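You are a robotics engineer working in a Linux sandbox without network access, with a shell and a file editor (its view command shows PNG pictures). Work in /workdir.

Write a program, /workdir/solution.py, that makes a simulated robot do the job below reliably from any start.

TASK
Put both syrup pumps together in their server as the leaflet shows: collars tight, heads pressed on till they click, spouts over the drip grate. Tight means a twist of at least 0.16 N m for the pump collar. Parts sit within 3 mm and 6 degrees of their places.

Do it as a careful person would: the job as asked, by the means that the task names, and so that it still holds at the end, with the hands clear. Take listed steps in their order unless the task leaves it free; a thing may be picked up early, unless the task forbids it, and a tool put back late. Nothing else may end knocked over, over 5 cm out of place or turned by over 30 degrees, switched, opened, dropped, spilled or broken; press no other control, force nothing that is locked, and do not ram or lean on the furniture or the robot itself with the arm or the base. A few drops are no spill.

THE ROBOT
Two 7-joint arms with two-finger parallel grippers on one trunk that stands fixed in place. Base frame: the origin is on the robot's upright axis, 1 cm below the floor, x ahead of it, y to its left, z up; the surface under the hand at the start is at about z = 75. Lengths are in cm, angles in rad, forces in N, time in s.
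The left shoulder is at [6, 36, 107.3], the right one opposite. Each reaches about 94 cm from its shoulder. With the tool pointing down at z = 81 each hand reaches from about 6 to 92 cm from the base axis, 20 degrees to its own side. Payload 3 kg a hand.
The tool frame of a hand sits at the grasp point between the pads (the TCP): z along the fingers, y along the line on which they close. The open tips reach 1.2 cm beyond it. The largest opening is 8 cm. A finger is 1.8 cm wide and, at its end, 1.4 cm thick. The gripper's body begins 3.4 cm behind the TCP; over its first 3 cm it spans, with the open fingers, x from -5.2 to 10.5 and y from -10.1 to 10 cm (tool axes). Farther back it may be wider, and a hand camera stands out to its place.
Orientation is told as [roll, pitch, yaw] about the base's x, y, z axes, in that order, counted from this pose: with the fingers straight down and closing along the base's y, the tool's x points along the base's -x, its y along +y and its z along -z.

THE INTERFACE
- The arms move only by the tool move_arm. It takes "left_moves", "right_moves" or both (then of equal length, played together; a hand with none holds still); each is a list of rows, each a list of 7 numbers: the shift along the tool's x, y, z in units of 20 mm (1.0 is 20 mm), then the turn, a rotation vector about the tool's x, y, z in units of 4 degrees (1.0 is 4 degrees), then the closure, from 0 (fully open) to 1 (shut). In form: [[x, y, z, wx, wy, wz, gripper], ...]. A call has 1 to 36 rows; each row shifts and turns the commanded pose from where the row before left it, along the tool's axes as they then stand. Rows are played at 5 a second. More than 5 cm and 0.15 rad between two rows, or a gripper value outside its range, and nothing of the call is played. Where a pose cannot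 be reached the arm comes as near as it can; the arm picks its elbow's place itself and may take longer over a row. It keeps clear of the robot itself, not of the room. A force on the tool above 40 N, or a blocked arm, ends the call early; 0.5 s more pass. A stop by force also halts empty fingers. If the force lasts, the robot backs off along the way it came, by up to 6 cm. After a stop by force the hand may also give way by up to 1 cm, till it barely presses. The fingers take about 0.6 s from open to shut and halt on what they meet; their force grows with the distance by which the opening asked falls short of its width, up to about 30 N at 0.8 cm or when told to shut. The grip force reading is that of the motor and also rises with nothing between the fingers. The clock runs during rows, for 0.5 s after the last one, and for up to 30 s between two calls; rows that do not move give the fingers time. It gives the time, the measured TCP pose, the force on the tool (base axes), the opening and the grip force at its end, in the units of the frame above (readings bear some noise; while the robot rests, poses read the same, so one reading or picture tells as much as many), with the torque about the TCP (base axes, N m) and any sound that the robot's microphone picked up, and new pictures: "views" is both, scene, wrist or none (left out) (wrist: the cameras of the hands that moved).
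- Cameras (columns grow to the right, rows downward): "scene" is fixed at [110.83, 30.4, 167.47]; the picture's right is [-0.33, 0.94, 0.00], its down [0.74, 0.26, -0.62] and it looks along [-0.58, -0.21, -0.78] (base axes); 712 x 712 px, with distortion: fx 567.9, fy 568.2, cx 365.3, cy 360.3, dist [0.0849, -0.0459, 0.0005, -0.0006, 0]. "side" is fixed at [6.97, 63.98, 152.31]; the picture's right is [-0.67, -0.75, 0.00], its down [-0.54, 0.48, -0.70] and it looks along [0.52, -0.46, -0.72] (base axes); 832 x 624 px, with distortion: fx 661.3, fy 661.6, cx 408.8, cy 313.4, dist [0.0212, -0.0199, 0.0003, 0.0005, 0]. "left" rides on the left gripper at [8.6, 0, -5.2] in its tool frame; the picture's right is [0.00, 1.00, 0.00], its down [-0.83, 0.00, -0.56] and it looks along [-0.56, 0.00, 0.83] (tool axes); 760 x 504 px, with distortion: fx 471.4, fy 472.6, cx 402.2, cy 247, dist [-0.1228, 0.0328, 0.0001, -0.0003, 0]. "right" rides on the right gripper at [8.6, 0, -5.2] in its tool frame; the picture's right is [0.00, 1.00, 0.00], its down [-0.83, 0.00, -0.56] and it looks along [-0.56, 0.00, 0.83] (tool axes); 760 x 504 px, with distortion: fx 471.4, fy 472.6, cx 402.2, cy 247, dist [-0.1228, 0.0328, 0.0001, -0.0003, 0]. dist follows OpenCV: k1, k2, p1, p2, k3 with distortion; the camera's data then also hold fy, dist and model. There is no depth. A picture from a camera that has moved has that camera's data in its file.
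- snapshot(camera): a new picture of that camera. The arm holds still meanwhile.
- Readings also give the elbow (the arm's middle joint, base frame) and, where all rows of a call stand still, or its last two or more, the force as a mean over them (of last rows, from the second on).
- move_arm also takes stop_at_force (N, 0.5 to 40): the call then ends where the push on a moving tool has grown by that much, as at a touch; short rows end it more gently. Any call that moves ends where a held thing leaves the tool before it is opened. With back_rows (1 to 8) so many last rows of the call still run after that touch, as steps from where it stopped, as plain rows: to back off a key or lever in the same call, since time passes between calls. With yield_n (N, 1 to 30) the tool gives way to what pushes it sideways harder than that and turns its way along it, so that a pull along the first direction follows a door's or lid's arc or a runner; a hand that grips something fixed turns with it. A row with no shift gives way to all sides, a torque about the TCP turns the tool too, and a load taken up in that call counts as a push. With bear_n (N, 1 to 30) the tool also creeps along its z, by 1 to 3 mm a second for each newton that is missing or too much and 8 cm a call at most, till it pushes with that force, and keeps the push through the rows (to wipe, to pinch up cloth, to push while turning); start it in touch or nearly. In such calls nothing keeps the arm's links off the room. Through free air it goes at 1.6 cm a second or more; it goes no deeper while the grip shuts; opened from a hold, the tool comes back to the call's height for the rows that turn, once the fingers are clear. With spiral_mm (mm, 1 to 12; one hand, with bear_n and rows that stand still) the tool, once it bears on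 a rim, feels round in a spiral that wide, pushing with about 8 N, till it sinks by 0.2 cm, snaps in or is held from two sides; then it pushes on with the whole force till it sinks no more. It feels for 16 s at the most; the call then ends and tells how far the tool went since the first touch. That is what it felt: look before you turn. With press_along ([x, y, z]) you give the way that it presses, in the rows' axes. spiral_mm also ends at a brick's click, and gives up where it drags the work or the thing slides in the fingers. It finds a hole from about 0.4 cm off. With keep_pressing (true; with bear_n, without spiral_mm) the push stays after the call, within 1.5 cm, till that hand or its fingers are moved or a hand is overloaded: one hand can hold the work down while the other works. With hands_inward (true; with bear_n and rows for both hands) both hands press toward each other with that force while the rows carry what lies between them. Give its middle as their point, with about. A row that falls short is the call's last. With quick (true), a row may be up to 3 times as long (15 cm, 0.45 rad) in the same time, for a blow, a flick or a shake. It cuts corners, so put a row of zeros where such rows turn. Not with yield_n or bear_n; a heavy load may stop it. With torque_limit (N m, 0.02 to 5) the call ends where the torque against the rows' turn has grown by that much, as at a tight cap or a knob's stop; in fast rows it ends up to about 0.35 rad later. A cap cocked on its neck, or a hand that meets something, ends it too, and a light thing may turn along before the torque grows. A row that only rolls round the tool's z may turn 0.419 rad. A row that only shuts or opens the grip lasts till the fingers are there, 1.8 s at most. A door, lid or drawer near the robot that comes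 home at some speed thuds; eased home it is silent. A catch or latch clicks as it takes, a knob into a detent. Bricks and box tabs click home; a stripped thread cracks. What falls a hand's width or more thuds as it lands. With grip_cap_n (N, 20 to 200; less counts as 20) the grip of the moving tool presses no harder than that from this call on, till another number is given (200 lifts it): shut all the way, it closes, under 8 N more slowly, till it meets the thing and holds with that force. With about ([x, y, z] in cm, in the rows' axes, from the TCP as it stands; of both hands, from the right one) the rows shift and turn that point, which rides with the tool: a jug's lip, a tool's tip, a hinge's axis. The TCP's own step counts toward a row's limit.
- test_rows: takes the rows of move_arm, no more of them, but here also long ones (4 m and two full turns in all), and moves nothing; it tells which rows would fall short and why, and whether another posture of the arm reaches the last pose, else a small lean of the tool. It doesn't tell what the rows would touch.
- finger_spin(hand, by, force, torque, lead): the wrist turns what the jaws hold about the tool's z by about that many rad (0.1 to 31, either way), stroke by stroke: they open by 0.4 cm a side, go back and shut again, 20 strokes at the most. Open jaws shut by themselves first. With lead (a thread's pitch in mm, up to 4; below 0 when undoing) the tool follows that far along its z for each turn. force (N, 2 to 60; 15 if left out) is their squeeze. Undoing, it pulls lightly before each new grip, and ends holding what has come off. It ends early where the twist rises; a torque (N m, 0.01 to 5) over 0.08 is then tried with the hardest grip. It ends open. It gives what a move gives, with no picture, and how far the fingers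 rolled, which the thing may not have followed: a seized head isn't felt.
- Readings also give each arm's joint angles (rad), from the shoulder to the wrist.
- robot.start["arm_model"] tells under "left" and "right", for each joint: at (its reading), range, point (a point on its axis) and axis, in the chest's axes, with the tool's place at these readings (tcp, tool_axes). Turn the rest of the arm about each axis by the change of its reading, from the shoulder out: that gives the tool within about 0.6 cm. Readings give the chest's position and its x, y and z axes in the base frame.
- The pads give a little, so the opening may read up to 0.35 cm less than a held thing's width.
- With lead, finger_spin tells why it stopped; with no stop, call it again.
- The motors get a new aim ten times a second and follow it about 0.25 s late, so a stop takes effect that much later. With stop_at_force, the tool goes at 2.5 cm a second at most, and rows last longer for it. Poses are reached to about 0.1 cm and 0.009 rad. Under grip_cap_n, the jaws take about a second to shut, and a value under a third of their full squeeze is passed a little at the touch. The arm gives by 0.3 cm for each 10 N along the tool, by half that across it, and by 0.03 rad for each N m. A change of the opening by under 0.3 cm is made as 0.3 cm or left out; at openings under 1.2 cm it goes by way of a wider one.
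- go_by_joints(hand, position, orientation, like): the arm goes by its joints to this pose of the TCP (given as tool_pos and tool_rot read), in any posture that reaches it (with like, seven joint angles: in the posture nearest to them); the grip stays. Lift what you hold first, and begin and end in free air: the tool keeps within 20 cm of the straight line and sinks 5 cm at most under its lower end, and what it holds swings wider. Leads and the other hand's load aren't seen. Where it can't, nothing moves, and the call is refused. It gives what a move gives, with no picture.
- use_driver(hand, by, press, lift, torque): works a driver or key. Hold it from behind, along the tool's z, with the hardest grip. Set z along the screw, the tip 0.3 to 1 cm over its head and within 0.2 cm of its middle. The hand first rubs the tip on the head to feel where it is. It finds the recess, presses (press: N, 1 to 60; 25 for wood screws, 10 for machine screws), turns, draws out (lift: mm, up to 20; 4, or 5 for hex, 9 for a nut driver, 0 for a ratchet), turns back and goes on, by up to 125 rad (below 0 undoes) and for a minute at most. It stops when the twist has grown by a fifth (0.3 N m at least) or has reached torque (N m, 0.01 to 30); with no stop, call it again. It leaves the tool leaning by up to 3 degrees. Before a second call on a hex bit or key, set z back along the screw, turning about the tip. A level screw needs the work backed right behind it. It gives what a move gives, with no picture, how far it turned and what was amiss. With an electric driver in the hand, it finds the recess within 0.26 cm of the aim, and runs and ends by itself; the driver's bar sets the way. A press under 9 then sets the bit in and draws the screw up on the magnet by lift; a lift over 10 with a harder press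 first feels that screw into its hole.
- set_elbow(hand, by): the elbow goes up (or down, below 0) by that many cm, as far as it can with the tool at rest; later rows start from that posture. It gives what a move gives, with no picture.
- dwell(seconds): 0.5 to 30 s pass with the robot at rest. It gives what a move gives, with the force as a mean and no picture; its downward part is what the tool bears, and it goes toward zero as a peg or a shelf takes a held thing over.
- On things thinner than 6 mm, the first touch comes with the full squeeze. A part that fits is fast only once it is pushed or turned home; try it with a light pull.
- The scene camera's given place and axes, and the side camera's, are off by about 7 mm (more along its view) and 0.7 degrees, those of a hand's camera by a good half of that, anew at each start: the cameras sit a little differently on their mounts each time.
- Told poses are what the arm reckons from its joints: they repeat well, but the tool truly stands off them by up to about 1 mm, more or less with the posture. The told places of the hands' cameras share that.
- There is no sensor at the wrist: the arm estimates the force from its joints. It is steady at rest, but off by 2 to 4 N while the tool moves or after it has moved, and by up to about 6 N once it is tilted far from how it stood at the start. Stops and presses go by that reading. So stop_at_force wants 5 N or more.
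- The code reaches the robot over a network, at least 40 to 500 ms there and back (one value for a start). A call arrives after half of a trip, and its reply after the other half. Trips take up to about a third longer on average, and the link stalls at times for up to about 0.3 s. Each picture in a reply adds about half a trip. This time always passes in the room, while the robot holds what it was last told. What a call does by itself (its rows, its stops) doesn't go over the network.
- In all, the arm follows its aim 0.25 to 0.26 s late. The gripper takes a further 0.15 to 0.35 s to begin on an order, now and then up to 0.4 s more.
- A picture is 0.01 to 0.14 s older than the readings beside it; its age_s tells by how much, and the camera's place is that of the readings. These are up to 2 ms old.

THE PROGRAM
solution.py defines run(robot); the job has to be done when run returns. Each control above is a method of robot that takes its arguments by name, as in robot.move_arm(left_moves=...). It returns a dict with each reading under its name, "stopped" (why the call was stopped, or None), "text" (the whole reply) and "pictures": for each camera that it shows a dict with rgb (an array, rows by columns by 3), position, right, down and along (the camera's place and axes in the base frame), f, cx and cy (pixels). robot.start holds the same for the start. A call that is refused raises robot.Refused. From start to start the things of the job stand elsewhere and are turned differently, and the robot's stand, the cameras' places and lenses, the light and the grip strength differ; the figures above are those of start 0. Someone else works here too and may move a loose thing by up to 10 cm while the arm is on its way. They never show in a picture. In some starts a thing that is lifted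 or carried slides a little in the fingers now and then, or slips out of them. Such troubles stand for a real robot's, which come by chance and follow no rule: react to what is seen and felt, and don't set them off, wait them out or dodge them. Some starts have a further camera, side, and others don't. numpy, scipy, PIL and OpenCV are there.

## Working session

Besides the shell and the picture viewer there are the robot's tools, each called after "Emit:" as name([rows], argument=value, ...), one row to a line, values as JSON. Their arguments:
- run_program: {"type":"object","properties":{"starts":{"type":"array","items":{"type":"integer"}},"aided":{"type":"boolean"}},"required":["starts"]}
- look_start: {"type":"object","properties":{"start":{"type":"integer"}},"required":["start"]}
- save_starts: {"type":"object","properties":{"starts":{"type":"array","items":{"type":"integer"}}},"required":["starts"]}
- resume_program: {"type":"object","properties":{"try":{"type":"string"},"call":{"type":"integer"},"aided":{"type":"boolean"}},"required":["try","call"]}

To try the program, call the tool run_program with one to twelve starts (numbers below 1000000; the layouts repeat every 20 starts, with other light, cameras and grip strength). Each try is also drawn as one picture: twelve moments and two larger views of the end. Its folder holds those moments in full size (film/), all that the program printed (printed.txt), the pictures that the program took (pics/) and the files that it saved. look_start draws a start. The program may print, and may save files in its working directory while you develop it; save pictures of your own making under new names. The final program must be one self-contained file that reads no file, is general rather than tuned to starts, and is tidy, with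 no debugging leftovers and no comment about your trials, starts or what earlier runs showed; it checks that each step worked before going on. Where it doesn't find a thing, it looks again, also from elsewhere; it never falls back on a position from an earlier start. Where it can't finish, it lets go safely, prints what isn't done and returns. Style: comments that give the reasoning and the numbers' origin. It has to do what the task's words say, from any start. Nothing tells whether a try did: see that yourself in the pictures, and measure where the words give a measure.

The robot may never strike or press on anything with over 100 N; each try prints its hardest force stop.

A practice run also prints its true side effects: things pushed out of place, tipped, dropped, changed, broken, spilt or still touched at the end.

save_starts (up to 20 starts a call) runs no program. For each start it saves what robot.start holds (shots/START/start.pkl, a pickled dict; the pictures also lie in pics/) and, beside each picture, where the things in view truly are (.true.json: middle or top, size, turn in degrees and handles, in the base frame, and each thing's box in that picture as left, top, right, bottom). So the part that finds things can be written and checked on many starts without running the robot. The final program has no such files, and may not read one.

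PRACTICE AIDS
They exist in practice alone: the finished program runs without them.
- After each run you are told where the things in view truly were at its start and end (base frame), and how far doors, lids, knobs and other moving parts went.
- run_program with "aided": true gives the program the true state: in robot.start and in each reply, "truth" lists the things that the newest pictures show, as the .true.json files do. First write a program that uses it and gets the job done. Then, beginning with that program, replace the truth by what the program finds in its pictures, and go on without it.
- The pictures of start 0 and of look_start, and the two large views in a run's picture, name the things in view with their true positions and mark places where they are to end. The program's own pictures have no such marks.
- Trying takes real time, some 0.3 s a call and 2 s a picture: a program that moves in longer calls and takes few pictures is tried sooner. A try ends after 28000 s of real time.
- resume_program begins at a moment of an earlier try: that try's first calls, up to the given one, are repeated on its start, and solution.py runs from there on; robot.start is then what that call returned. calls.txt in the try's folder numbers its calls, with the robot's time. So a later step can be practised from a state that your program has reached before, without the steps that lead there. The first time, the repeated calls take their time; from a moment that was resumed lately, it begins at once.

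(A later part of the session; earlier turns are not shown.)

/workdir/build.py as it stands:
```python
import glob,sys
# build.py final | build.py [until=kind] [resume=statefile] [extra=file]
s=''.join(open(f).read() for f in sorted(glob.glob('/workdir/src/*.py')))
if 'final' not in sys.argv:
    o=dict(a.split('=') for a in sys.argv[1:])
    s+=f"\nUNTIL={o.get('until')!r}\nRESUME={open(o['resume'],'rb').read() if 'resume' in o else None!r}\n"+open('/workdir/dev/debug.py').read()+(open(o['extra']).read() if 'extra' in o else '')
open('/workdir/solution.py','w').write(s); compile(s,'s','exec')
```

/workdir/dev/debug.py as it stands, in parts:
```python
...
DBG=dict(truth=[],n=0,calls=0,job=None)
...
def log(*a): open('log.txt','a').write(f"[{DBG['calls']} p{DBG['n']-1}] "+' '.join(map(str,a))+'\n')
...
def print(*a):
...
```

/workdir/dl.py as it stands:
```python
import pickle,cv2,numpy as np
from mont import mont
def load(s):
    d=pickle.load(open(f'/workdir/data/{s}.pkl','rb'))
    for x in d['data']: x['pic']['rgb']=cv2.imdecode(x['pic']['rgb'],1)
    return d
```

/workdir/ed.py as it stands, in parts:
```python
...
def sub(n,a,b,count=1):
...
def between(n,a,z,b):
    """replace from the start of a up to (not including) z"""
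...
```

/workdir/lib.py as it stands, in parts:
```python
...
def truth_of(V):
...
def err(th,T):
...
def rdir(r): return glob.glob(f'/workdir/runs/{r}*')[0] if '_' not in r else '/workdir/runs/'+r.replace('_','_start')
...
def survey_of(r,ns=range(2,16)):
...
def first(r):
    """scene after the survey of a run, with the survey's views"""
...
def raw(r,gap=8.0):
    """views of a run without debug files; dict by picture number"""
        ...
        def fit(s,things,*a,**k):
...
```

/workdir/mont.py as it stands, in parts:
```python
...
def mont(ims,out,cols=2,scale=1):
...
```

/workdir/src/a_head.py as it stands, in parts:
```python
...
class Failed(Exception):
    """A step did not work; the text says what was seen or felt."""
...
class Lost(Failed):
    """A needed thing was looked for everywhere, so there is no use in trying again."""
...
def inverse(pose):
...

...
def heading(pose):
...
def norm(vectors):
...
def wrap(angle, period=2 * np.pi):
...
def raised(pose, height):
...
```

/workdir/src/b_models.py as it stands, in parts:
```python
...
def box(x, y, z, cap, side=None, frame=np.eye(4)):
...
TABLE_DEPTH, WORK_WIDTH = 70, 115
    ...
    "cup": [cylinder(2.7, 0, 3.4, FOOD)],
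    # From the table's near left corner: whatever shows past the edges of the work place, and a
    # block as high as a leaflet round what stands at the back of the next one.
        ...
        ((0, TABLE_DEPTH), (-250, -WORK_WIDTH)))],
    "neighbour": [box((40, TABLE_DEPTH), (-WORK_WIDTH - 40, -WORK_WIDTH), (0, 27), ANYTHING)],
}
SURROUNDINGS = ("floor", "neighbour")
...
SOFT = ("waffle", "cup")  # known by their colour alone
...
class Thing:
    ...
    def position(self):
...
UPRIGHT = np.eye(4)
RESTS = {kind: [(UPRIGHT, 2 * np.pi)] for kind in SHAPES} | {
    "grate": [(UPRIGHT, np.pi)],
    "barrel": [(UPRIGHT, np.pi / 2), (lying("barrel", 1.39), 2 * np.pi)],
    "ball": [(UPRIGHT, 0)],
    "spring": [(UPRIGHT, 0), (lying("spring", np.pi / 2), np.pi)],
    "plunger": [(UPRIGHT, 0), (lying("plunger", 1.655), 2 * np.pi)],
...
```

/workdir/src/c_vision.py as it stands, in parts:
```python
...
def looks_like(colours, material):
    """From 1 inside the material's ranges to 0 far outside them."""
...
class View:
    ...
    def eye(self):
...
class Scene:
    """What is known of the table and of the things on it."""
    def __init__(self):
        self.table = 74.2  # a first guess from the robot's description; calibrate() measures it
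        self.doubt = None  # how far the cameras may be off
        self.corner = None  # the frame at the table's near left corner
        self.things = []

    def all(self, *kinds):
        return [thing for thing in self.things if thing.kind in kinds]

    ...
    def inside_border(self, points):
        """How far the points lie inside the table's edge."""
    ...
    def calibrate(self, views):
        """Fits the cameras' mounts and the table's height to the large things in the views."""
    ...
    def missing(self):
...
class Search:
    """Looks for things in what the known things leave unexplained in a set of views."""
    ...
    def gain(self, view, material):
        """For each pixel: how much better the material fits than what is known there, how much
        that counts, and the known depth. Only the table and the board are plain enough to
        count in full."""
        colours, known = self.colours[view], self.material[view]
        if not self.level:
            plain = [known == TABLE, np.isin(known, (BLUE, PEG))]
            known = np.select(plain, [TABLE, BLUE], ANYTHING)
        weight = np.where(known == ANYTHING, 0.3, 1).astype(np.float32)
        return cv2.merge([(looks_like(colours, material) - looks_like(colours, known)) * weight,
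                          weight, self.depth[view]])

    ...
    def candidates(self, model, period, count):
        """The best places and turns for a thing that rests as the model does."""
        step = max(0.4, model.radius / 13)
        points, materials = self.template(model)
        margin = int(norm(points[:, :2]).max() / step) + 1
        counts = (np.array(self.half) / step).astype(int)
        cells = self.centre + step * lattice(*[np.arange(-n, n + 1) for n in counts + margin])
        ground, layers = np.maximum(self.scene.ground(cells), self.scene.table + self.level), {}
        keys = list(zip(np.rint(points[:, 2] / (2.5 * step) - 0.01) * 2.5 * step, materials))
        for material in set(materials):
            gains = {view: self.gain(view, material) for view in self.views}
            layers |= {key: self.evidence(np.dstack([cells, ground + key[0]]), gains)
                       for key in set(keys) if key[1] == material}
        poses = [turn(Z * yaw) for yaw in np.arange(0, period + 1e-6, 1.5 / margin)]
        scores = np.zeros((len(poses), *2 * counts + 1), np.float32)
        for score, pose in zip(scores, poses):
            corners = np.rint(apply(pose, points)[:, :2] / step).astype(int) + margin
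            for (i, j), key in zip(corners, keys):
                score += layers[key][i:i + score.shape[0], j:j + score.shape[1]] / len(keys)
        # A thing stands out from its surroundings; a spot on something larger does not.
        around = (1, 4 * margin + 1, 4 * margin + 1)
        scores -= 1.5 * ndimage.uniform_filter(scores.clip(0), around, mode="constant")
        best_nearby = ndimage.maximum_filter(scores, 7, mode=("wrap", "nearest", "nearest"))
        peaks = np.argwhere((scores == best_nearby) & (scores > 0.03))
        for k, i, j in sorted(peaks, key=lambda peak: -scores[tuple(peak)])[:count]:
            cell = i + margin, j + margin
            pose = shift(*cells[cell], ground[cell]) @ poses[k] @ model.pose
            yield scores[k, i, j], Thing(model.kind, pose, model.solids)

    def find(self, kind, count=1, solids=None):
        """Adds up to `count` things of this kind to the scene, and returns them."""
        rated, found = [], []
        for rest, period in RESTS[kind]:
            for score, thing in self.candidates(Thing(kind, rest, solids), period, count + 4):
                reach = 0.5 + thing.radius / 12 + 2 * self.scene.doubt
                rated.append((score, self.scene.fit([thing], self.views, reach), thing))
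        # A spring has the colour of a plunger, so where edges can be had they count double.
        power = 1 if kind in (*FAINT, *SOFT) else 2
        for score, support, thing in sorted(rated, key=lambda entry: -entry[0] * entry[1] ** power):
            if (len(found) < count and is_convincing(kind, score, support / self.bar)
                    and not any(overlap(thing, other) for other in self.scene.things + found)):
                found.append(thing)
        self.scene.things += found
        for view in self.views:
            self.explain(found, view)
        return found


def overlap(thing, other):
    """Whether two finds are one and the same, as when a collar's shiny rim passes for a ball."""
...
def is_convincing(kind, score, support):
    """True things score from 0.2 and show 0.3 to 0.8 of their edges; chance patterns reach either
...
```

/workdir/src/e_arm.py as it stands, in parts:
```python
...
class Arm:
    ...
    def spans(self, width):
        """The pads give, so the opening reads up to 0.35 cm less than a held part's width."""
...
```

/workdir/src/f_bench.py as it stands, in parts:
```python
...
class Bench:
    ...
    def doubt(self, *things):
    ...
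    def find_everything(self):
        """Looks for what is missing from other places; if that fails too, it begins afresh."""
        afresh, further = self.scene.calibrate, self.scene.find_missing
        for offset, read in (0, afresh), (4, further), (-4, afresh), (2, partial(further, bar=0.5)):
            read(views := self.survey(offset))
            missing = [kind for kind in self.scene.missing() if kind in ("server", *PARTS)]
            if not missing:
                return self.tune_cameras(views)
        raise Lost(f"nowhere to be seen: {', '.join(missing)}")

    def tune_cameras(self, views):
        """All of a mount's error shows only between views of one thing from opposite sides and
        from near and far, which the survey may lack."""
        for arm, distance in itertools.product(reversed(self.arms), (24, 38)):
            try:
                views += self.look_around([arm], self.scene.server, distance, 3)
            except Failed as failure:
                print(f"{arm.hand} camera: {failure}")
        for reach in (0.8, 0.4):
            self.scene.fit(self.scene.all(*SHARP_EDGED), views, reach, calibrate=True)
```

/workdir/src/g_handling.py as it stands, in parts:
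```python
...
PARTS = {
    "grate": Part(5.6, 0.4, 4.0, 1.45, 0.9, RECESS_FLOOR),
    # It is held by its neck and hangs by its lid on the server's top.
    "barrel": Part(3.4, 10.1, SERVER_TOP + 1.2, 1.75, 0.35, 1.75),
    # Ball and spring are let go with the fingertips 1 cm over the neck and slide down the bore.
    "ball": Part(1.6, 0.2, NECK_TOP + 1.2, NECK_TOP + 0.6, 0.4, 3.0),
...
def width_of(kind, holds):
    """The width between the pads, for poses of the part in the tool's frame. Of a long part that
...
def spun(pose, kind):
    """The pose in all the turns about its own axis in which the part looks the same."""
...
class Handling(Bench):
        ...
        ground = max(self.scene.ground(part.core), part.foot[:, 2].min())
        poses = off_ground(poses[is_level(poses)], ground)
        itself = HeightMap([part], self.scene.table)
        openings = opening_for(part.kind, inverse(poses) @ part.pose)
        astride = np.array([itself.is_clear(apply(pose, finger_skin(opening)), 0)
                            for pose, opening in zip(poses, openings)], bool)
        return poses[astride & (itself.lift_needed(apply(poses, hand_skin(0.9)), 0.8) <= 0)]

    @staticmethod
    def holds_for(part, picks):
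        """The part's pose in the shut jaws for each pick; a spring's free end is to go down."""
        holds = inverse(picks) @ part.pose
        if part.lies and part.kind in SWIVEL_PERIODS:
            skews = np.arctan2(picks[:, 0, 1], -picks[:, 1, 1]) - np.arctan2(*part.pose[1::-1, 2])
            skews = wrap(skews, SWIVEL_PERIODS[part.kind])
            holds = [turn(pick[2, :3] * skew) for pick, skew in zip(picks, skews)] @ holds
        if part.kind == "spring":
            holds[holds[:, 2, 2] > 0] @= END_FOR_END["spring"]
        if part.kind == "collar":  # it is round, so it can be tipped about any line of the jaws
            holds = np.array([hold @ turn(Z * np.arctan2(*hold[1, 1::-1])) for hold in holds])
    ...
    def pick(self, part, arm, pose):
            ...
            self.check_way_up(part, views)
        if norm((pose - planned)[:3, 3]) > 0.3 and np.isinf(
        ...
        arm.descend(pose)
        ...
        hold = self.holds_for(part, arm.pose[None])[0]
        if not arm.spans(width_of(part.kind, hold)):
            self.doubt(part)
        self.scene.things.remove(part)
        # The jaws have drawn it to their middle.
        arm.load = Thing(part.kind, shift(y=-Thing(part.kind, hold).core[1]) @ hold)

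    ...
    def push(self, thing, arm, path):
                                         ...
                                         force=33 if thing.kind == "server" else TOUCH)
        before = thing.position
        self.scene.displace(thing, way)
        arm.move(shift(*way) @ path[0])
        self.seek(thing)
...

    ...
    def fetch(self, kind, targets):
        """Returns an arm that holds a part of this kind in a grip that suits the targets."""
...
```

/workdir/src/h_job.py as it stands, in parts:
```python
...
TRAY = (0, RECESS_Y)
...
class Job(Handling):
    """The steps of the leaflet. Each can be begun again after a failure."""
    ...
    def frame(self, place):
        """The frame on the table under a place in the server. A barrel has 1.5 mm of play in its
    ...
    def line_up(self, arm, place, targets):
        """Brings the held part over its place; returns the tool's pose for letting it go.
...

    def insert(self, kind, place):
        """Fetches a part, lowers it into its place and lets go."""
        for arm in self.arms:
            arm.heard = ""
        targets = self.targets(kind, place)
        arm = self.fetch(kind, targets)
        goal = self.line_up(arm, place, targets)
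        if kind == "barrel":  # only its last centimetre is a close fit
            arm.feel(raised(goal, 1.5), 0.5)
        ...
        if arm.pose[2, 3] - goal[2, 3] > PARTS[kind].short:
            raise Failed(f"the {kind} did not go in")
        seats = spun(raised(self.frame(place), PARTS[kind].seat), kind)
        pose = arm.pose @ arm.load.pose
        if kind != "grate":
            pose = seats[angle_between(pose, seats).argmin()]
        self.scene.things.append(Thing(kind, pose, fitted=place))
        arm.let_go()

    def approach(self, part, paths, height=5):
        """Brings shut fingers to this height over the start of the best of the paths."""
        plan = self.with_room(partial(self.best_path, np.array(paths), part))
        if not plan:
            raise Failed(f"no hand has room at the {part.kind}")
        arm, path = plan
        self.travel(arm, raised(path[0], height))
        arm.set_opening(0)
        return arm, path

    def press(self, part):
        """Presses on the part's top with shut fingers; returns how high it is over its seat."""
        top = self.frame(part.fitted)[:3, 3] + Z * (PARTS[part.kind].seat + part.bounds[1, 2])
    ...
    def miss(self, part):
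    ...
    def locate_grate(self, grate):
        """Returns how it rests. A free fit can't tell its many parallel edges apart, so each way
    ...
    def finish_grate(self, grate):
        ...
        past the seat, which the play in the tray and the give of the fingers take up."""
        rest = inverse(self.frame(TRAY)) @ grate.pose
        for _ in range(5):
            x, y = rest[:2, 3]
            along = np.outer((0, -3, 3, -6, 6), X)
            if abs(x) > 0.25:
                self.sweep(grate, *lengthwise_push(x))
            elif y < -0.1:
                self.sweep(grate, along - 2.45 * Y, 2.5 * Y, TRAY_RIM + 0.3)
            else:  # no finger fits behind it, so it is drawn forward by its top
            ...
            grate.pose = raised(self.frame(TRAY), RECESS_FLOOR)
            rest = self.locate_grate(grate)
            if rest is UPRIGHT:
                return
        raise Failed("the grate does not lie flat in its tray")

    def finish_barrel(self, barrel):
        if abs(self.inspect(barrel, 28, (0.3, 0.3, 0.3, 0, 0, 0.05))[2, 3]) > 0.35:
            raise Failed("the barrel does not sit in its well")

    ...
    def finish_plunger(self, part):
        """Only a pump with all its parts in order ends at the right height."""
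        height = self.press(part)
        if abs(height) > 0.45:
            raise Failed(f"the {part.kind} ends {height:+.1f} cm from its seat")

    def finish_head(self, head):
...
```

View /workdir/v/a.png

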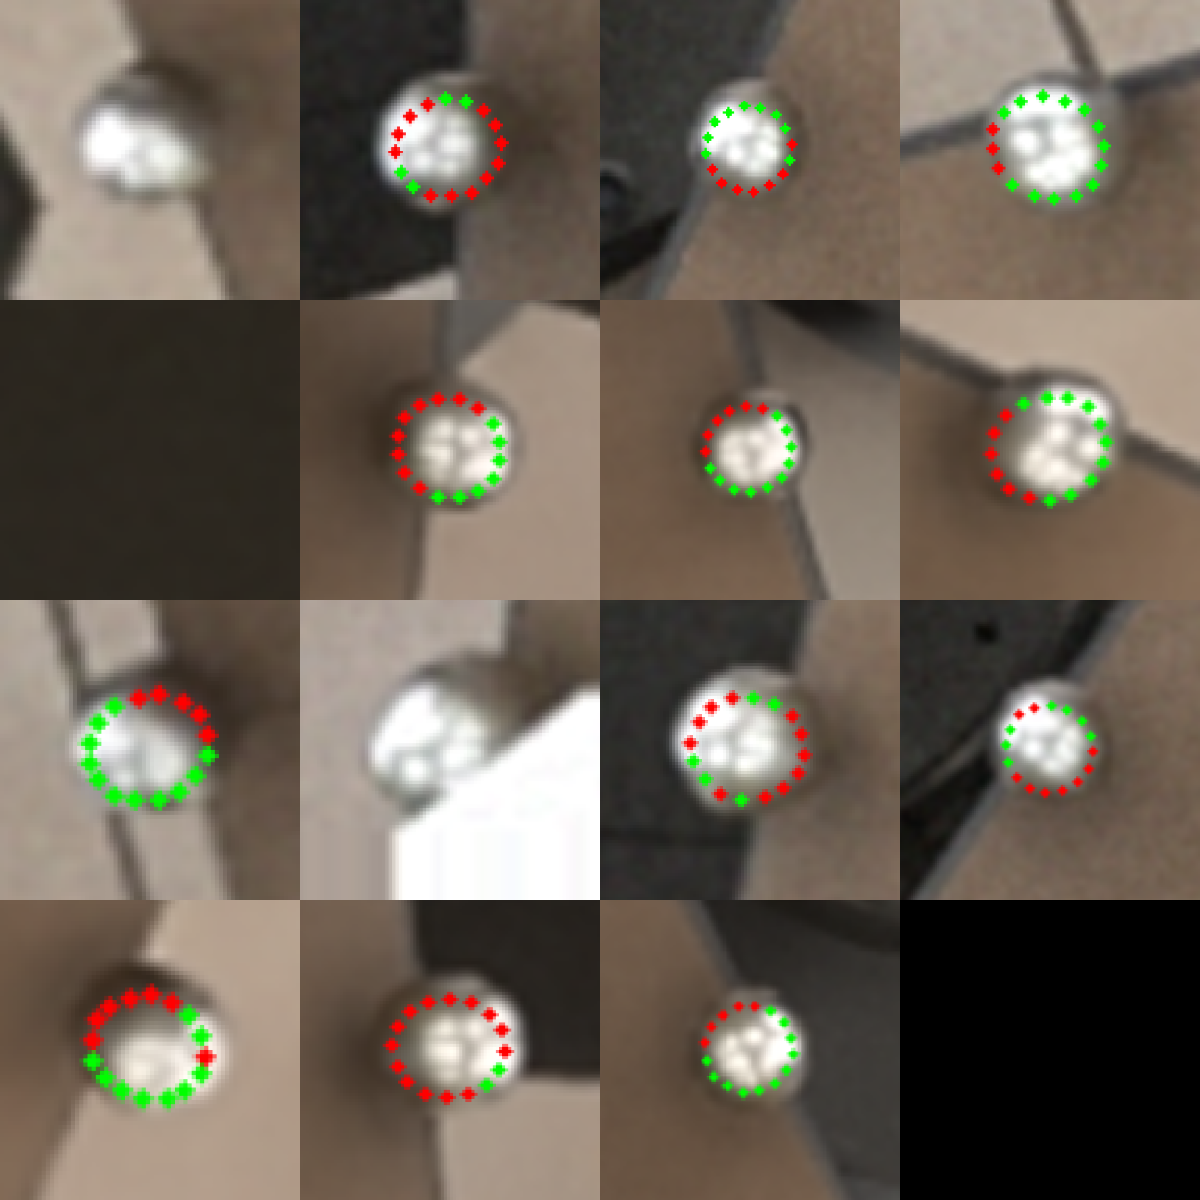

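```bash
cd /workdir && cat > t90.py <<'E'
from lib import *
import sys
cams,V=raw(sys.argv[1]); ims=[]
for n,v in V.items():
    if int(sys.argv[2])<=n<=int(sys.argv[3]):
        im=v.rgb[...,::-1].copy(); cv2.putText(im,f'{n} {v.tool[:3,3].round(1)}',(10,40),0,1.1,(0,255,255),3); ims.append(im)
mont(ims,'v/a.png',4,.42)
E
python3 t90.py 053_133 150 225; grep -h "inspect barrel" runs/04[6-9]*/log.txt runs/05*/log.txt | sed 's/\[ */[/g' | awk '{print $7}' | tr -d ']' | sort -n | awk '{a[NR]=$1} END {print NR,a[1],a[2],a[3],a[int(NR/2)],a[NR-2],a[NR-1],a[NR]}'
```

```text
36 -0.01 0. 0. 0.08 0.12 0.12 0.15
```

View /workdir/v/a.png

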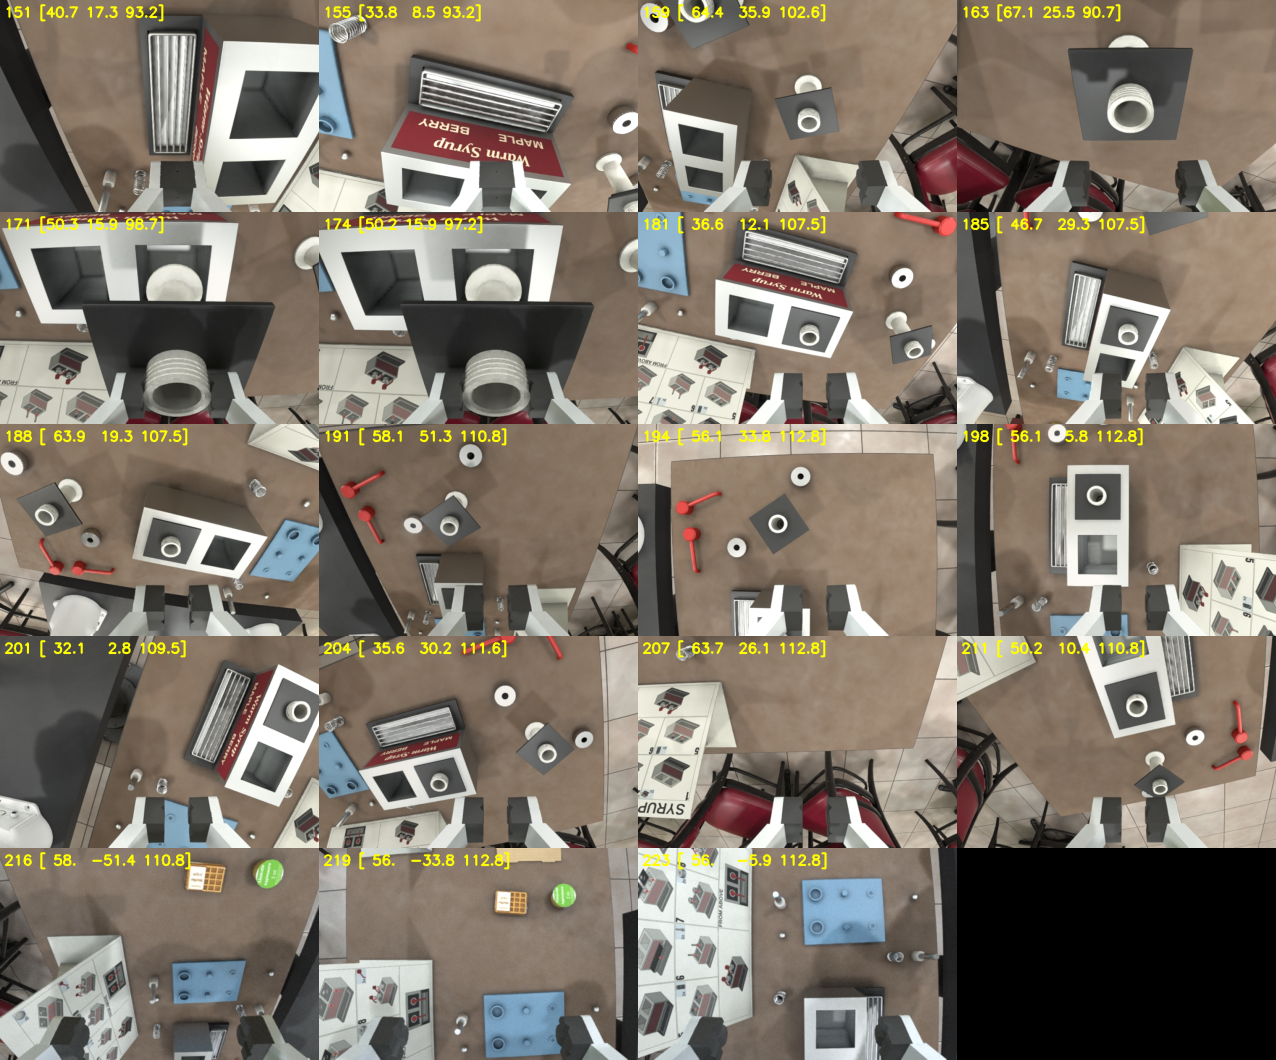

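```bash
cd /workdir && cat ed.py && cat > e20.py <<'E'
from ed import *
sub('h','''    def insert(self, kind, place):
        """Fetches a part, lowers it into its place and lets go."""
        for arm in self.arms:
            arm.heard = ""
        targets = self.targets(kind, place)
        arm = self.fetch(kind, targets)
        goal = self.line_up(arm, place, targets)
        if kind == "barrel":''','''    @staticmethod
    def lower(arm, goal):
        kind = arm.load.kind
        if kind == "barrel":''')
sub('h','''            raise Failed(f"the {kind} did not go in")
        seats = spun(raised(self.frame(place), PARTS[kind].seat), kind)
        pose = arm.pose @ arm.load.pose
        if kind != "grate":
''','''            raise Failed(f"the {kind} did not go in")

    def insert(self, kind, place):
        """Fetches a part, lowers it into its place and lets go. One that slips out over its place
        may well have fallen into it; the check that follows each step tells."""
        for arm in self.arms:
            arm.heard = ""
        targets = self.targets(kind, place)
        arm = self.fetch(kind, targets)
        try:
            self.lower(arm, self.line_up(arm, place, targets))
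        except Failed as failure:
            beside = norm((targets - arm.pose @ arm.load.pose)[:, :2, 3]).min()
            if not arm.has_lost_load or beside > 3:
                raise
            print(f"{kind}: {failure}")
        seats = spun(raised(self.frame(place), PARTS[kind].seat), kind)
        pose = arm.pose @ arm.load.pose
        if kind != "grate" or arm.has_lost_load:
''')
sub('h','''        rest = inverse(self.frame(TRAY)) @ grate.pose
        for _ in range(5):
            x, y = rest[:2, 3]
''','''        rest = inverse(self.frame(TRAY)) @ grate.pose
        if abs(rest[0, 3]) < 5:  # it does not lie as it is laid in, so it needs a look first
            rest = self.locate_grate(grate)
        for _ in range(6):
            if rest is UPRIGHT:
                return
            x, y = rest[:2, 3]
''')
sub('h','''            rest = self.locate_grate(grate)
            if rest is UPRIGHT:
                return
        raise''','''            rest = self.locate_grate(grate)
        raise''')
sub('h','''[2, 3]) > 0.35:
            raise Failed("the barrel does not sit in its well")''','''[2, 3]) > 0.3:
            barrel.fitted = None  # its lid rides on the well's rim, so it is put in anew
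            raise Failed("the barrel does not sit in its well")''')
sub('h','''        height = self.press(part)
        if abs(height) > 0.45:''','''        height = self.press(part)
        if height < -0.8:  # the fingers met nothing
            self.miss(part)
        if abs(height) > 0.45:''')
E
python3 e20.py; for d in runs/0[3-5]*; do [ -f $d/p015.pkl ] && [ ! -f $d/state2.pkl ] && echo -n "$(basename $d | sed s/start//) "; done; echo; df -h . | tail -1; cat truth.py dl.py | head -30
```

```text
import glob
def _f(n): return glob.glob(f'/workdir/src/{n}_*.py')[0]
def sub(n,a,b,count=1):
    p=_f(n); s=open(p).read(); assert s.count(a)>=1,('missing',a[:70]); assert count==0 or s.count(a)==count,('many',a[:70]); open(p,'w').write(s.replace(a,b))
def between(n,a,z,b):
    """replace from the start of a up to (not including) z"""
    p=_f(n); s=open(p).read(); i=s.index(a); j=s.index(z,i+1) if z else len(s); open(p,'w').write(s[:i]+b+s[j:])
031_22 031_23 031_24 031_29 031_32 031_33 031_34 031_35 031_36 031_37 031_38 031_39 034_7 035_42 035_43 035_44 035_49 035_56 035_57 035_58 035_59 038_61 038_63 038_66 038_69 039_63 039_76 040_63 040_69 041_100 041_101 041_102 041_103 041_104 041_105 041_106 041_107 041_108 041_109 042_110 042_111 042_112 042_113 042_114 042_115 042_116 042_117 042_118 042_119 044_112 048_101 048_111 048_113 048_114 048_116 048_117 049_120 049_121 049_122 049_123 049_124 049_125 049_126 049_127 049_128 049_129 050_109 050_115 050_121 050_122 050_124 050_129 054_130 054_133 054_138 
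/dev/vda        252G   15G   67G  18% /
import json,glob
def truth(s):
    seen={}
    for c in ['scene','side','left','right']:
        try: d=json.load(open(f'/workdir/shots/{s}/pics/000_{c}.true.json'))
        except FileNotFoundError: continue
        for t in d['things']:
            seen[(t['name'],tuple(t['centre']))]=t
    return sorted(seen.values(),key=lambda t:t['name'])
import pickle,cv2,numpy as np
from mont import mont
def load(s):
    d=pickle.load(open(f'/workdir/data/{s}.pkl','rb'))
    for x in d['data']: x['pic']['rgb']=cv2.imdecode(x['pic']['rgb'],1)
    return d
```

```bash
cd /workdir && cat > t91.py <<'E'
# leaflet search variants on calibrated surveys
from lib import *
import sys,time
for r in sys.argv[1:]:
    try: sc,V=first(r)
    except Exception as e: print(r,'skip',e); continue
    T=[t for v in V for t in v.x['truth'] if 'pump leaflet' in t['name']]
    old=sc.all('leaflet'); sc.things=sc.all(*SURROUNDINGS,'board','server')
    if not T: print(r,'no truth'); continue
    t=T[0]; e=lambda th:f"{norm(th.position[:2]-t['centre'][:2]):.1f}/{np.degrees(wrap(heading(th.pose)-np.radians(t['yaw']))):.0f}"
    s=Search(sc,V); out=[]
    C=list(s.candidates(Thing('leaflet',UPRIGHT),RESTS['leaflet'][0][1],5))
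    for score,th in C[:3]:
        a=e(th); reach=.5+th.radius/12+.08
        u=sc.fit([th],V,reach); b=e(th); u2=sc.fit([th],V,reach); out.append(f'{score:.2f} {a}>{b} {u:.2f}>{e(th)} {u2:.2f}')
    print(r,' | '.join(out),flush=True)
E
export OMP_NUM_THREADS=1 OPENBLAS_NUM_THREADS=1; grep -n -A14 "^RESTS" src/b_models.py | grep -n leaflet
(python3 t91.py 054_130 054_133 054_138 049_12{0,1,2,3,4,5,6,7,8,9} > o1.txt 2>&1 &); python3 t91.py 042_11{0,1,2,3,4,5,6,7,8,9} 041_10{0,1,2} > o2.txt 2>&1; sleep 8; cat o1.txt o2.txt | cut -c1-200
```

```text
054_130 0.40 3.3/177>0.4/177 0.11>0.3/180 0.34 | 0.32 3.4/20>1.2/4 0.16>0.2/-0 0.57 | 0.21 8.2/-89>8.9/-91 0.04>12.3/-91 0.21
054_133 0.65 2.6/-176>0.1/180 0.33>0.1/180 0.33 | 0.48 0.7/-4>0.0/-0 0.61>0.0/-0 0.61
054_138 0.59 3.1/-175>0.2/-180 0.34>0.2/-180 0.34 | 0.46 4.1/20>2.4/7 0.08>0.1/0 0.65
049_120 0.39 2.2/-1>0.2/0 0.72>0.2/0 0.72 | 0.38 4.2/171>1.8/173 0.07>0.3/-180 0.43 | 0.20 17.2/-95>16.8/-91 0.20>16.3/-90 0.32
049_121 0.59 3.2/178>0.5/180 0.32>0.5/180 0.32 | 0.45 1.6/-3>0.4/-0 0.54>0.4/-0 0.53
049_122 0.63 1.4/-178>0.2/180 0.36>0.2/180 0.36 | 0.43 1.0/1>0.2/-0 0.63>0.2/-0 0.63
049_123 0.42 5.1/161>4.0/165 0.05>3.6/166 0.06 | 0.40 1.8/-11>0.3/-0 0.59>0.3/-0 0.59
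049_124 no truth
049_125 0.37 0.3/-15>0.3/0 0.69>0.3/0 0.69 | 0.33 2.1/173>0.4/-180 0.43>0.4/-180 0.43
049_126 0.53 3.8/180>0.2/180 0.40>0.2/180 0.40 | 0.44 0.7/7>0.1/-0 0.67>0.1/-0 0.66
049_127 0.49 3.3/179>0.3/-180 0.38>0.3/-180 0.38 | 0.42 1.2/-1>0.2/0 0.65>0.2/0 0.65
049_128 0.32 2.3/180>0.3/-180 0.41>0.3/-180 0.41 | 0.30 0.6/-9>0.2/0 0.65>0.2/0 0.65 | 0.25 8.2/-126>7.7/-130 0.06>8.1/-129 0.06
049_129 no truth
042_110 0.48 3.3/177>0.3/180 0.35>0.3/180 0.36 | 0.41 2.0/-11>0.2/-0 0.60>0.2/-0 0.61
042_111 no truth
042_112 0.44 5.0/176>5.0/180 0.10>4.7/-177 0.08 | 0.44 1.0/-4>0.2/-0 0.71>0.2/-0 0.71
042_113 0.64 2.6/-176>0.2/180 0.39>0.2/180 0.39 | 0.48 0.7/-4>0.1/-0 0.70>0.1/-0 0.70
042_114 0.39 7.9/159>6.4/159 0.04>5.3/161 0.05 | 0.39 5.8/-170>3.7/-167 0.07>3.1/-169 0.07 | 0.39 1.8/-6>0.2/-0 0.67>0.2/-0 0.67
042_115 0.56 2.8/-176>0.3/180 0.29>0.3/180 0.29 | 0.48 1.6/-4>0.2/-0 0.57>0.2/-0 0.57
042_116 0.60 1.4/-178>0.2/180 0.34>0.2/180 0.34 | 0.41 0.6/17>0.1/-0 0.57>0.1/-0 0.57
042_117 0.56 3.1/177>0.3/-180 0.38>0.3/-180 0.39 | 0.45 1.9/-3>0.2/0 0.62>0.2/0 0.62 | 0.28 9.2/-113>9.1/-109 0.06>9.4/-106 0.05
042_118 0.59 2.4/177>0.3/-180 0.34>0.3/-180 0.34 | 0.46 0.4/-3>0.2/0 0.64>0.2/0 0.64
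042_119 0.50 3.2/-178>0.3/180 0.40>0.3/180 0.40 | 0.42 1.2/-6>0.2/-0 0.70>0.2/-0 0.70
041_100 0.40 8.3/-165>7.8/-166 0.05>7.4/-168 0.05 | 0.40 1.5/-9>0.1/1 0.67>0.1/1 0.67
041_101 skip list index out of range
041_102 0.60 1.4/-178>0.2/180 0.36>0.2/180 0.36 | 0.45 1.4/-6>0.1/-0 0.66>0.1/-0 0.66
```

```bash
cd /workdir && cat > e20.py <<'E'
from ed import *
sub('c','''                reach = 0.5 + thing.radius / 12 + 2 * self.scene.doubt
                rated.append((score, self.scene.fit([thing], self.views, reach), thing))
''','''                reach = 0.5 + thing.radius / 12 + 2 * self.scene.doubt
                # The guess for a large thing may be turned by 0.35 rad: too much for one fit.
                for _ in range(3 if thing.radius > 10 else 1):
                    support = self.scene.fit([thing], self.views, reach)
                rated.append((score, support, thing))
''')
sub('c','''        peaks = np.argwhere((scores == best_nearby) & (scores > 0.03))
''','''        on_table = self.scene.inside_border(cells[margin:-margin, margin:-margin]) > -1.5
        peaks = np.argwhere((scores == best_nearby) & (scores > 0.03) & on_table)
''')
between('b','''    # From the table's near left corner''','''    "neighbour"''','''    # From the table's near left corner: whatever shows past the edges of the work place, less
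    # the 2.5 cm that a part on the very edge may cover, and a block as high as a leaflet round
    # what stands at the back of the next place.
    "floor": [box(x, y, (-0.01, 0), ANYTHING) for x, y in (
        ((-150, -2.5), (-250, 2.5)), ((TABLE_DEPTH + 2.5, 250), (-250, 2.5)),
        ((-150, 250), (2.5, 150)), ((-2.5, TABLE_DEPTH + 2.5), (-250, -WORK_WIDTH)))],
''')
between('f','''            missing = [kind for kind''','''    def tune_cameras''','''            if set(self.scene.missing()) <= set(SOFT):
                break
        if missing := [kind for kind in self.scene.missing() if kind in ("server", *PARTS)]:
            raise Lost(f"nowhere to be seen: {', '.join(missing)}")
        self.tune_cameras(views)

''')
E
python3 e20.py; cat > t92.py <<'E'
from lib import *
import sys,time
REC=[]
old=Search.find
def find(self,kind,count=1,solids=None):
    seen=[]; oc=Search.candidates; of=Scene.fit
    def cand(s,*a):
        for sc_,th in oc(s,*a): seen.append([sc_,None,th]); yield sc_,th
    def fit(s,things,*a,**k):
        r=of(s,things,*a,**k); seen[-1][1]=r; return r
    Search.candidates,Scene.fit=cand,fit
    try: f=old(self,kind,count,solids)
    finally: Search.candidates,Scene.fit=oc,of
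    REC.append((kind,seen,f)); return f
Search.find=find
for r in sys.argv[1:]:
    t0=time.time()
    if os.path.exists(rdir(r)+'/p015.pkl'): cams,V=survey_of(r); T=truth_of(V)
    else: cams,V=raw(r); V=list(V.values())[:14]; T=[]
    REC.clear()
    for c in cams.values(): c.error=np.eye(4); c.table_colour=np.zeros(4,np.float32)
    sc=Scene(); sc.calibrate(V); o=[]
    for n,(kind,seen,f) in enumerate(REC):
        if kind in SOFT or n<5: continue
        t=[(a*b,a,b) for a,b,th in seen if th in f]; F=[(a*b,a,b,sc.inside_border(th.position)) for a,b,th in seen if th not in f and all(norm(th.middle-x.middle)>max(2,x.radius) for x in f) and not any(overlap(th,x) for x in sc.things)]
        if t and min(t)[0]<.14: o.append(f"{kind[:3]} T{min(t)[1]:.2f}*{min(t)[2]:.2f}")
        if F and max(F)[0]>.07: o.append(f"{kind[:3]} F{max(F)[1]:.2f}*{max(F)[2]:.2f}@{max(F)[3]:.0f}")
    print(r,sc.missing(),[(t.kind,t.position) for t in sc.things if T and t.kind not in(*SOFT,*SURROUNDINGS) and err(t,T)[2] and (norm(err(t,T)[0][:2])>1 or abs(err(t,T)[1])>20)],[round(np.degrees(heading(t.pose))) for t in sc.all('leaflet')],*o,f'{time.time()-t0:.0f}s',flush=True)
E
export OMP_NUM_THREADS=1 OPENBLAS_NUM_THREADS=1
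(python3 t92.py 053_13{8,0,1,2,3,4,5,6,7,9} 054_138 > o1.txt 2>&1 &); python3 t92.py 049_12{0,1,2,3,4,5,6,7,8,9} 042_118 > o2.txt 2>&1; sleep 15; cat o1.txt o2.txt | cut -c1-200
```

```text
053_138 [] [] [-91] hea F0.50*0.47@9 plu F0.58*0.18@-1 35s
053_130 [] [] [-91] hea F0.39*0.28@6 plu F0.46*0.25@1 spr F0.34*0.38@0 37s
053_131 [] [] [-92] hea F0.30*0.27@8 plu F0.53*0.20@-0 spr F0.41*0.35@1 37s
053_132 [] [] [-90] gra F0.23*0.55@-2 hea F0.40*0.39@11 plu F0.55*0.26@-0 spr F0.29*0.26@1 bal F0.39*0.20@-1 37s
053_133 [] [] [-90] hea F0.38*0.27@4 plu F0.53*0.24@0 36s
053_134 [] [] [-81] hea F0.33*0.29@7 plu F0.57*0.20@-0 spr F0.32*0.28@0 bal F0.32*0.27@1 37s
053_135 [] [] [-98] hea F0.40*0.30@4 plu F0.58*0.16@-2 spr F0.25*0.36@-1 36s
053_136 [] [] [-88] gra F0.30*0.25@-2 hea F0.41*0.28@8 col F0.37*0.21@-1 plu F0.61*0.16@0 spr F0.39*0.33@-1 bal F0.34*0.24@0 36s
053_137 [] [] [-91] hea F0.43*0.29@14 plu F0.34*0.28@4 spr F0.41*0.38@-0 37s
053_139 [] [] [-88] hea F0.49*0.31@7 plu F0.52*0.23@1 35s
049_120 [] [] [-93] hea F0.45*0.28@10 plu F0.31*0.31@4 spr F0.41*0.33@1 35s
049_121 [] [] [-84] gra F0.26*0.35@-2 hea F0.46*0.33@3 plu F0.57*0.27@-0 spr F0.30*0.32@-0 37s
049_122 [] [] [-88] hea F0.41*0.28@4 plu F0.51*0.23@-0 36s
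049_123 [] [] [-91] hea F0.46*0.29@13 col F0.29*0.26@35 plu F0.34*0.35@33 spr F0.49*0.41@1 bal F0.22*0.39@2 35s
049_124 [] [] [-90] gra F0.21*0.48@-1 hea F0.31*0.38@11 plu F0.56*0.16@-1 spr F0.38*0.53@-0 bal F0.29*0.27@1 35s
049_125 [] [('plunger', array([ 77.32, -12.35,  72.87])), ('spring', array([ 48.45, -39.31,  73.98]))] [-87] hea F0.40*0.29@4 plu T0.28*0.34 plu F0.58*0.17@-1 spr T0.33*0.41 spr F0.39*0.28@0 bal F0.26
049_126 [] [] [-94] hea F0.44*0.36@7 plu F0.60*0.22@0 spr F0.30*0.25@-1 35s
049_127 [] [] [-93] hea F0.42*0.32@14 plu F0.52*0.20@0 spr F0.34*0.31@1 33s
049_128 [] [] [-78] gra F0.31*0.43@-2 hea F0.46*0.28@12 plu F0.50*0.16@-1 spr F0.35*0.30@1 bal T0.20*0.66 35s
049_129 [] [] [-81] hea F0.37*0.27@6 plu F0.37*0.34@13 spr F0.31*0.26@0 bal F0.27*0.32@1 33s
042_118 [] [] [-91] hea F0.49*0.47@9 plu F0.33*0.30@4 33s
```

```bash
cd /workdir && cp src_bak8/b_models.py src/ && cat > e20.py <<'E'
from ed import *
sub('c','''        count in full."""''','''        count in full; but a ball on the table's very edge shows against nothing but the floor."""''')
sub('c','''            plain = [known == TABLE, np.isin(known, (BLUE, PEG))]
''','''            plain = [np.isin(known, (TABLE, ANYTHING) if material == SHINE else TABLE),
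                     np.isin(known, (BLUE, PEG))]
''')
E
python3 e20.py
export OMP_NUM_THREADS=1 OPENBLAS_NUM_THREADS=1
(python3 t92.py 053_13{8,0,1,2,3,4,5,6,7,9} 054_138 > o1.txt 2>&1 &); python3 t92.py 049_12{0,1,2,3,4,5,6,7,8,9} 042_118 > o2.txt 2>&1; sleep 25; cat o1.txt o2.txt | sed 's/hea F[^ ]* //' | cut -c1-240
```

```text
053_138 [] [] [-91] plu F0.34*0.28@24 34s
053_130 [] [] [-91] col F0.26*0.29@29 plu F0.34*0.30@28 bal F0.25*0.37@1 35s
053_131 [] [] [-92] bal F0.28*0.28@0 36s
053_132 [] [] [-90] plu F0.35*0.31@31 bal F0.30*0.34@-1 36s
053_133 [] [] [-90] plu F0.34*0.28@30 bal F0.25*0.32@1 35s
053_134 [] [] [-81] plu F0.31*0.31@30 bal F0.28*0.35@1 36s
053_135 [] [] [-98] plu F0.36*0.21@31 36s
053_136 [] [] [-88] plu F0.31*0.28@23 bal F0.26*0.34@0 35s
053_137 [] [] [-91] plu F0.32*0.29@29 36s
053_139 [] [] [-88] plu F0.35*0.27@25 bal F0.30*0.29@0 36s
054_138 [] [] [-91] plu F0.33*0.29@24 32s
049_120 [] [] [-93] plu F0.31*0.31@4 35s
049_121 [] [] [-84] plu F0.36*0.30@32 bal F0.21*0.42@0 34s
049_122 [] [] [-88] 33s
049_123 [] [] [-91] col F0.29*0.26@35 plu F0.34*0.35@33 bal F0.23*0.46@2 34s
049_124 [] [] [-90] plu F0.31*0.27@28 bal F0.26*0.40@1 35s
049_125 [] [] [-87] plu F0.36*0.30@11 bal F0.21*0.38@1 33s
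049_126 [] [] [-94] plu F0.33*0.31@27 34s
049_127 [] [] [-93] plu F0.33*0.29@15 bal F0.24*0.38@0 35s
049_128 [] [] [-78] plu F0.43*0.21@7 bal T0.20*0.67 bal F0.27*0.32@2 34s
049_129 [] [] [-81] plu F0.37*0.34@13 bal F0.35*0.48@1 34s
042_118 [] [] [-91] plu F0.31*0.30@4 33s
```

```bash
cd /workdir && cat > e20.py <<'E'
from ed import *
between('c','''        count in full; but a ball''','''    @staticmethod
    def template''','''        count in full."""
        colours, known = self.colours[view], self.material[view]
        if not self.level:
            plain = [known == TABLE, np.isin(known, (BLUE, PEG))]
            known = np.select(plain, [TABLE, BLUE], ANYTHING)
        weight = np.where(known == ANYTHING, 0.3, 1).astype(np.float32)
        rival = looks_like(colours, known)
        # A ball on the table's very edge shows against nothing but the floor. There it has to
        # outdo only the edge itself, which has about this much likeness to it.
        if material == SHINE:
            rival[self.material[view] == ANYTHING] = 0.25
        return cv2.merge([(looks_like(colours, material) - rival) * weight, weight,
                          self.depth[view]])

''')
sub('c','''        self.things = []

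    def all''','''        self.things = []
        self.mistaken = []  # finds in whose place the jaws closed on nothing

    def all''')
sub('c','''            if (len(found) < count and is_convincing(kind, score, support / self.bar)
                    and not any(overlap(thing, other) for other in self.scene.things + found)):
''','''            others = self.scene.things + self.scene.mistaken + found
            if (len(found) < count and is_convincing(kind, score, support / self.bar)
                    and not any(overlap(thing, other) for other in others)):
''')
sub('g','''        if not arm.spans(width_of(part.kind, hold)):
            self.doubt(part)
''','''        if not arm.spans(width_of(part.kind, hold)):
            if part in self.cleared and arm.spans(0):
                self.scene.mistaken.append(Thing(part.kind, part.pose))
            self.doubt(part)
''')
sub('g','''        before = thing.position
        if any(self.scene.find_again''','''        before = thing.position
        self.cleared.discard(thing)
        if any(self.scene.find_again''')
E
python3 e20.py; sed -i 's/if t and min(t)\[0\]<.14/if t and (min(t)[0]<.14 or kind=="ball")/; s/if F and max(F)\[0\]>.07/if F and kind=="ball"/' t92.py
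export OMP_NUM_THREADS=1 OPENBLAS_NUM_THREADS=1
(python3 t92.py 053_13{8,2} 054_138 035_58 031_38 > o1.txt 2>&1 &); python3 t92.py 049_12{3,4,8,9} 042_118 > o2.txt 2>&1; sleep 15; cat o1.txt o2.txt | cut -c1-240
```

```text
053_138 [] [] [-91] bal T0.42*0.60 bal F0.14*0.42@32 34s
053_132 [] [] [-90] bal T0.43*0.66 bal F0.17*0.34@-1 36s
054_138 [] [] [-91] bal T0.42*0.62 bal F0.13*0.17@-1 33s
035_58 [] [] [-91] bal T0.61*0.45 bal F0.21*0.20@0 34s
031_38 [] [] [-91] bal T0.57*0.48 bal F0.11*0.31@-2 34s
049_123 [] [] [-91] bal T0.36*0.63 bal F0.19*0.46@2 35s
049_124 [] [] [-90] bal T0.35*0.60 bal F0.14*0.36@-0 35s
049_128 [] [] [-78] bal T0.20*0.67 bal F0.22*0.32@2 36s
049_129 [] [] [-81] bal T0.57*0.62 bal F0.23*0.44@1 35s
042_118 [] [] [-91] bal T0.42*0.65 bal F0.11*0.50@19 34s
```

```bash
cd /workdir && sed -i 's/rival\[self.material\[view\] == ANYTHING\] = 0.25/rival[self.material[view] == ANYTHING] = 0.35/' src/c_vision.py && ls dev && cat > dev/x30.py <<'E'

_seen={}
_lower=Job.lower
def _drop(arm,goal):
    k=arm.load.kind; _seen[k]=_seen.get(k,0)+1
    if _seen[k]==1:
        log('DROP',k); g=1-(arm.gap+1)/8
        arm.robot.move_arm(**{arm.hand+'_moves':[[0]*6+[g]]*3}); arm.robot.move_arm(**{arm.hand+'_moves':[[0,0,-1,0,0,0,g],[0]*6+[1],[0]*6+[1]]}); DBG['calls']+=2
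    _lower(arm,goal)
Job.lower=staticmethod(_drop)
E
python3 build.py extra=dev/x30.py && python3 -c "import solution"
```

```text
base.py
debug.py
e1.py
e2.py
e3.py
e4.py
e5.py
e6.py
e7.py
e8.py
gather.py
x1.py
x10.py
x11.py
x12.py
x2.py
x3.py
x4.py
x5.py
x6.py
x7.py
x8.py
x9.py
```

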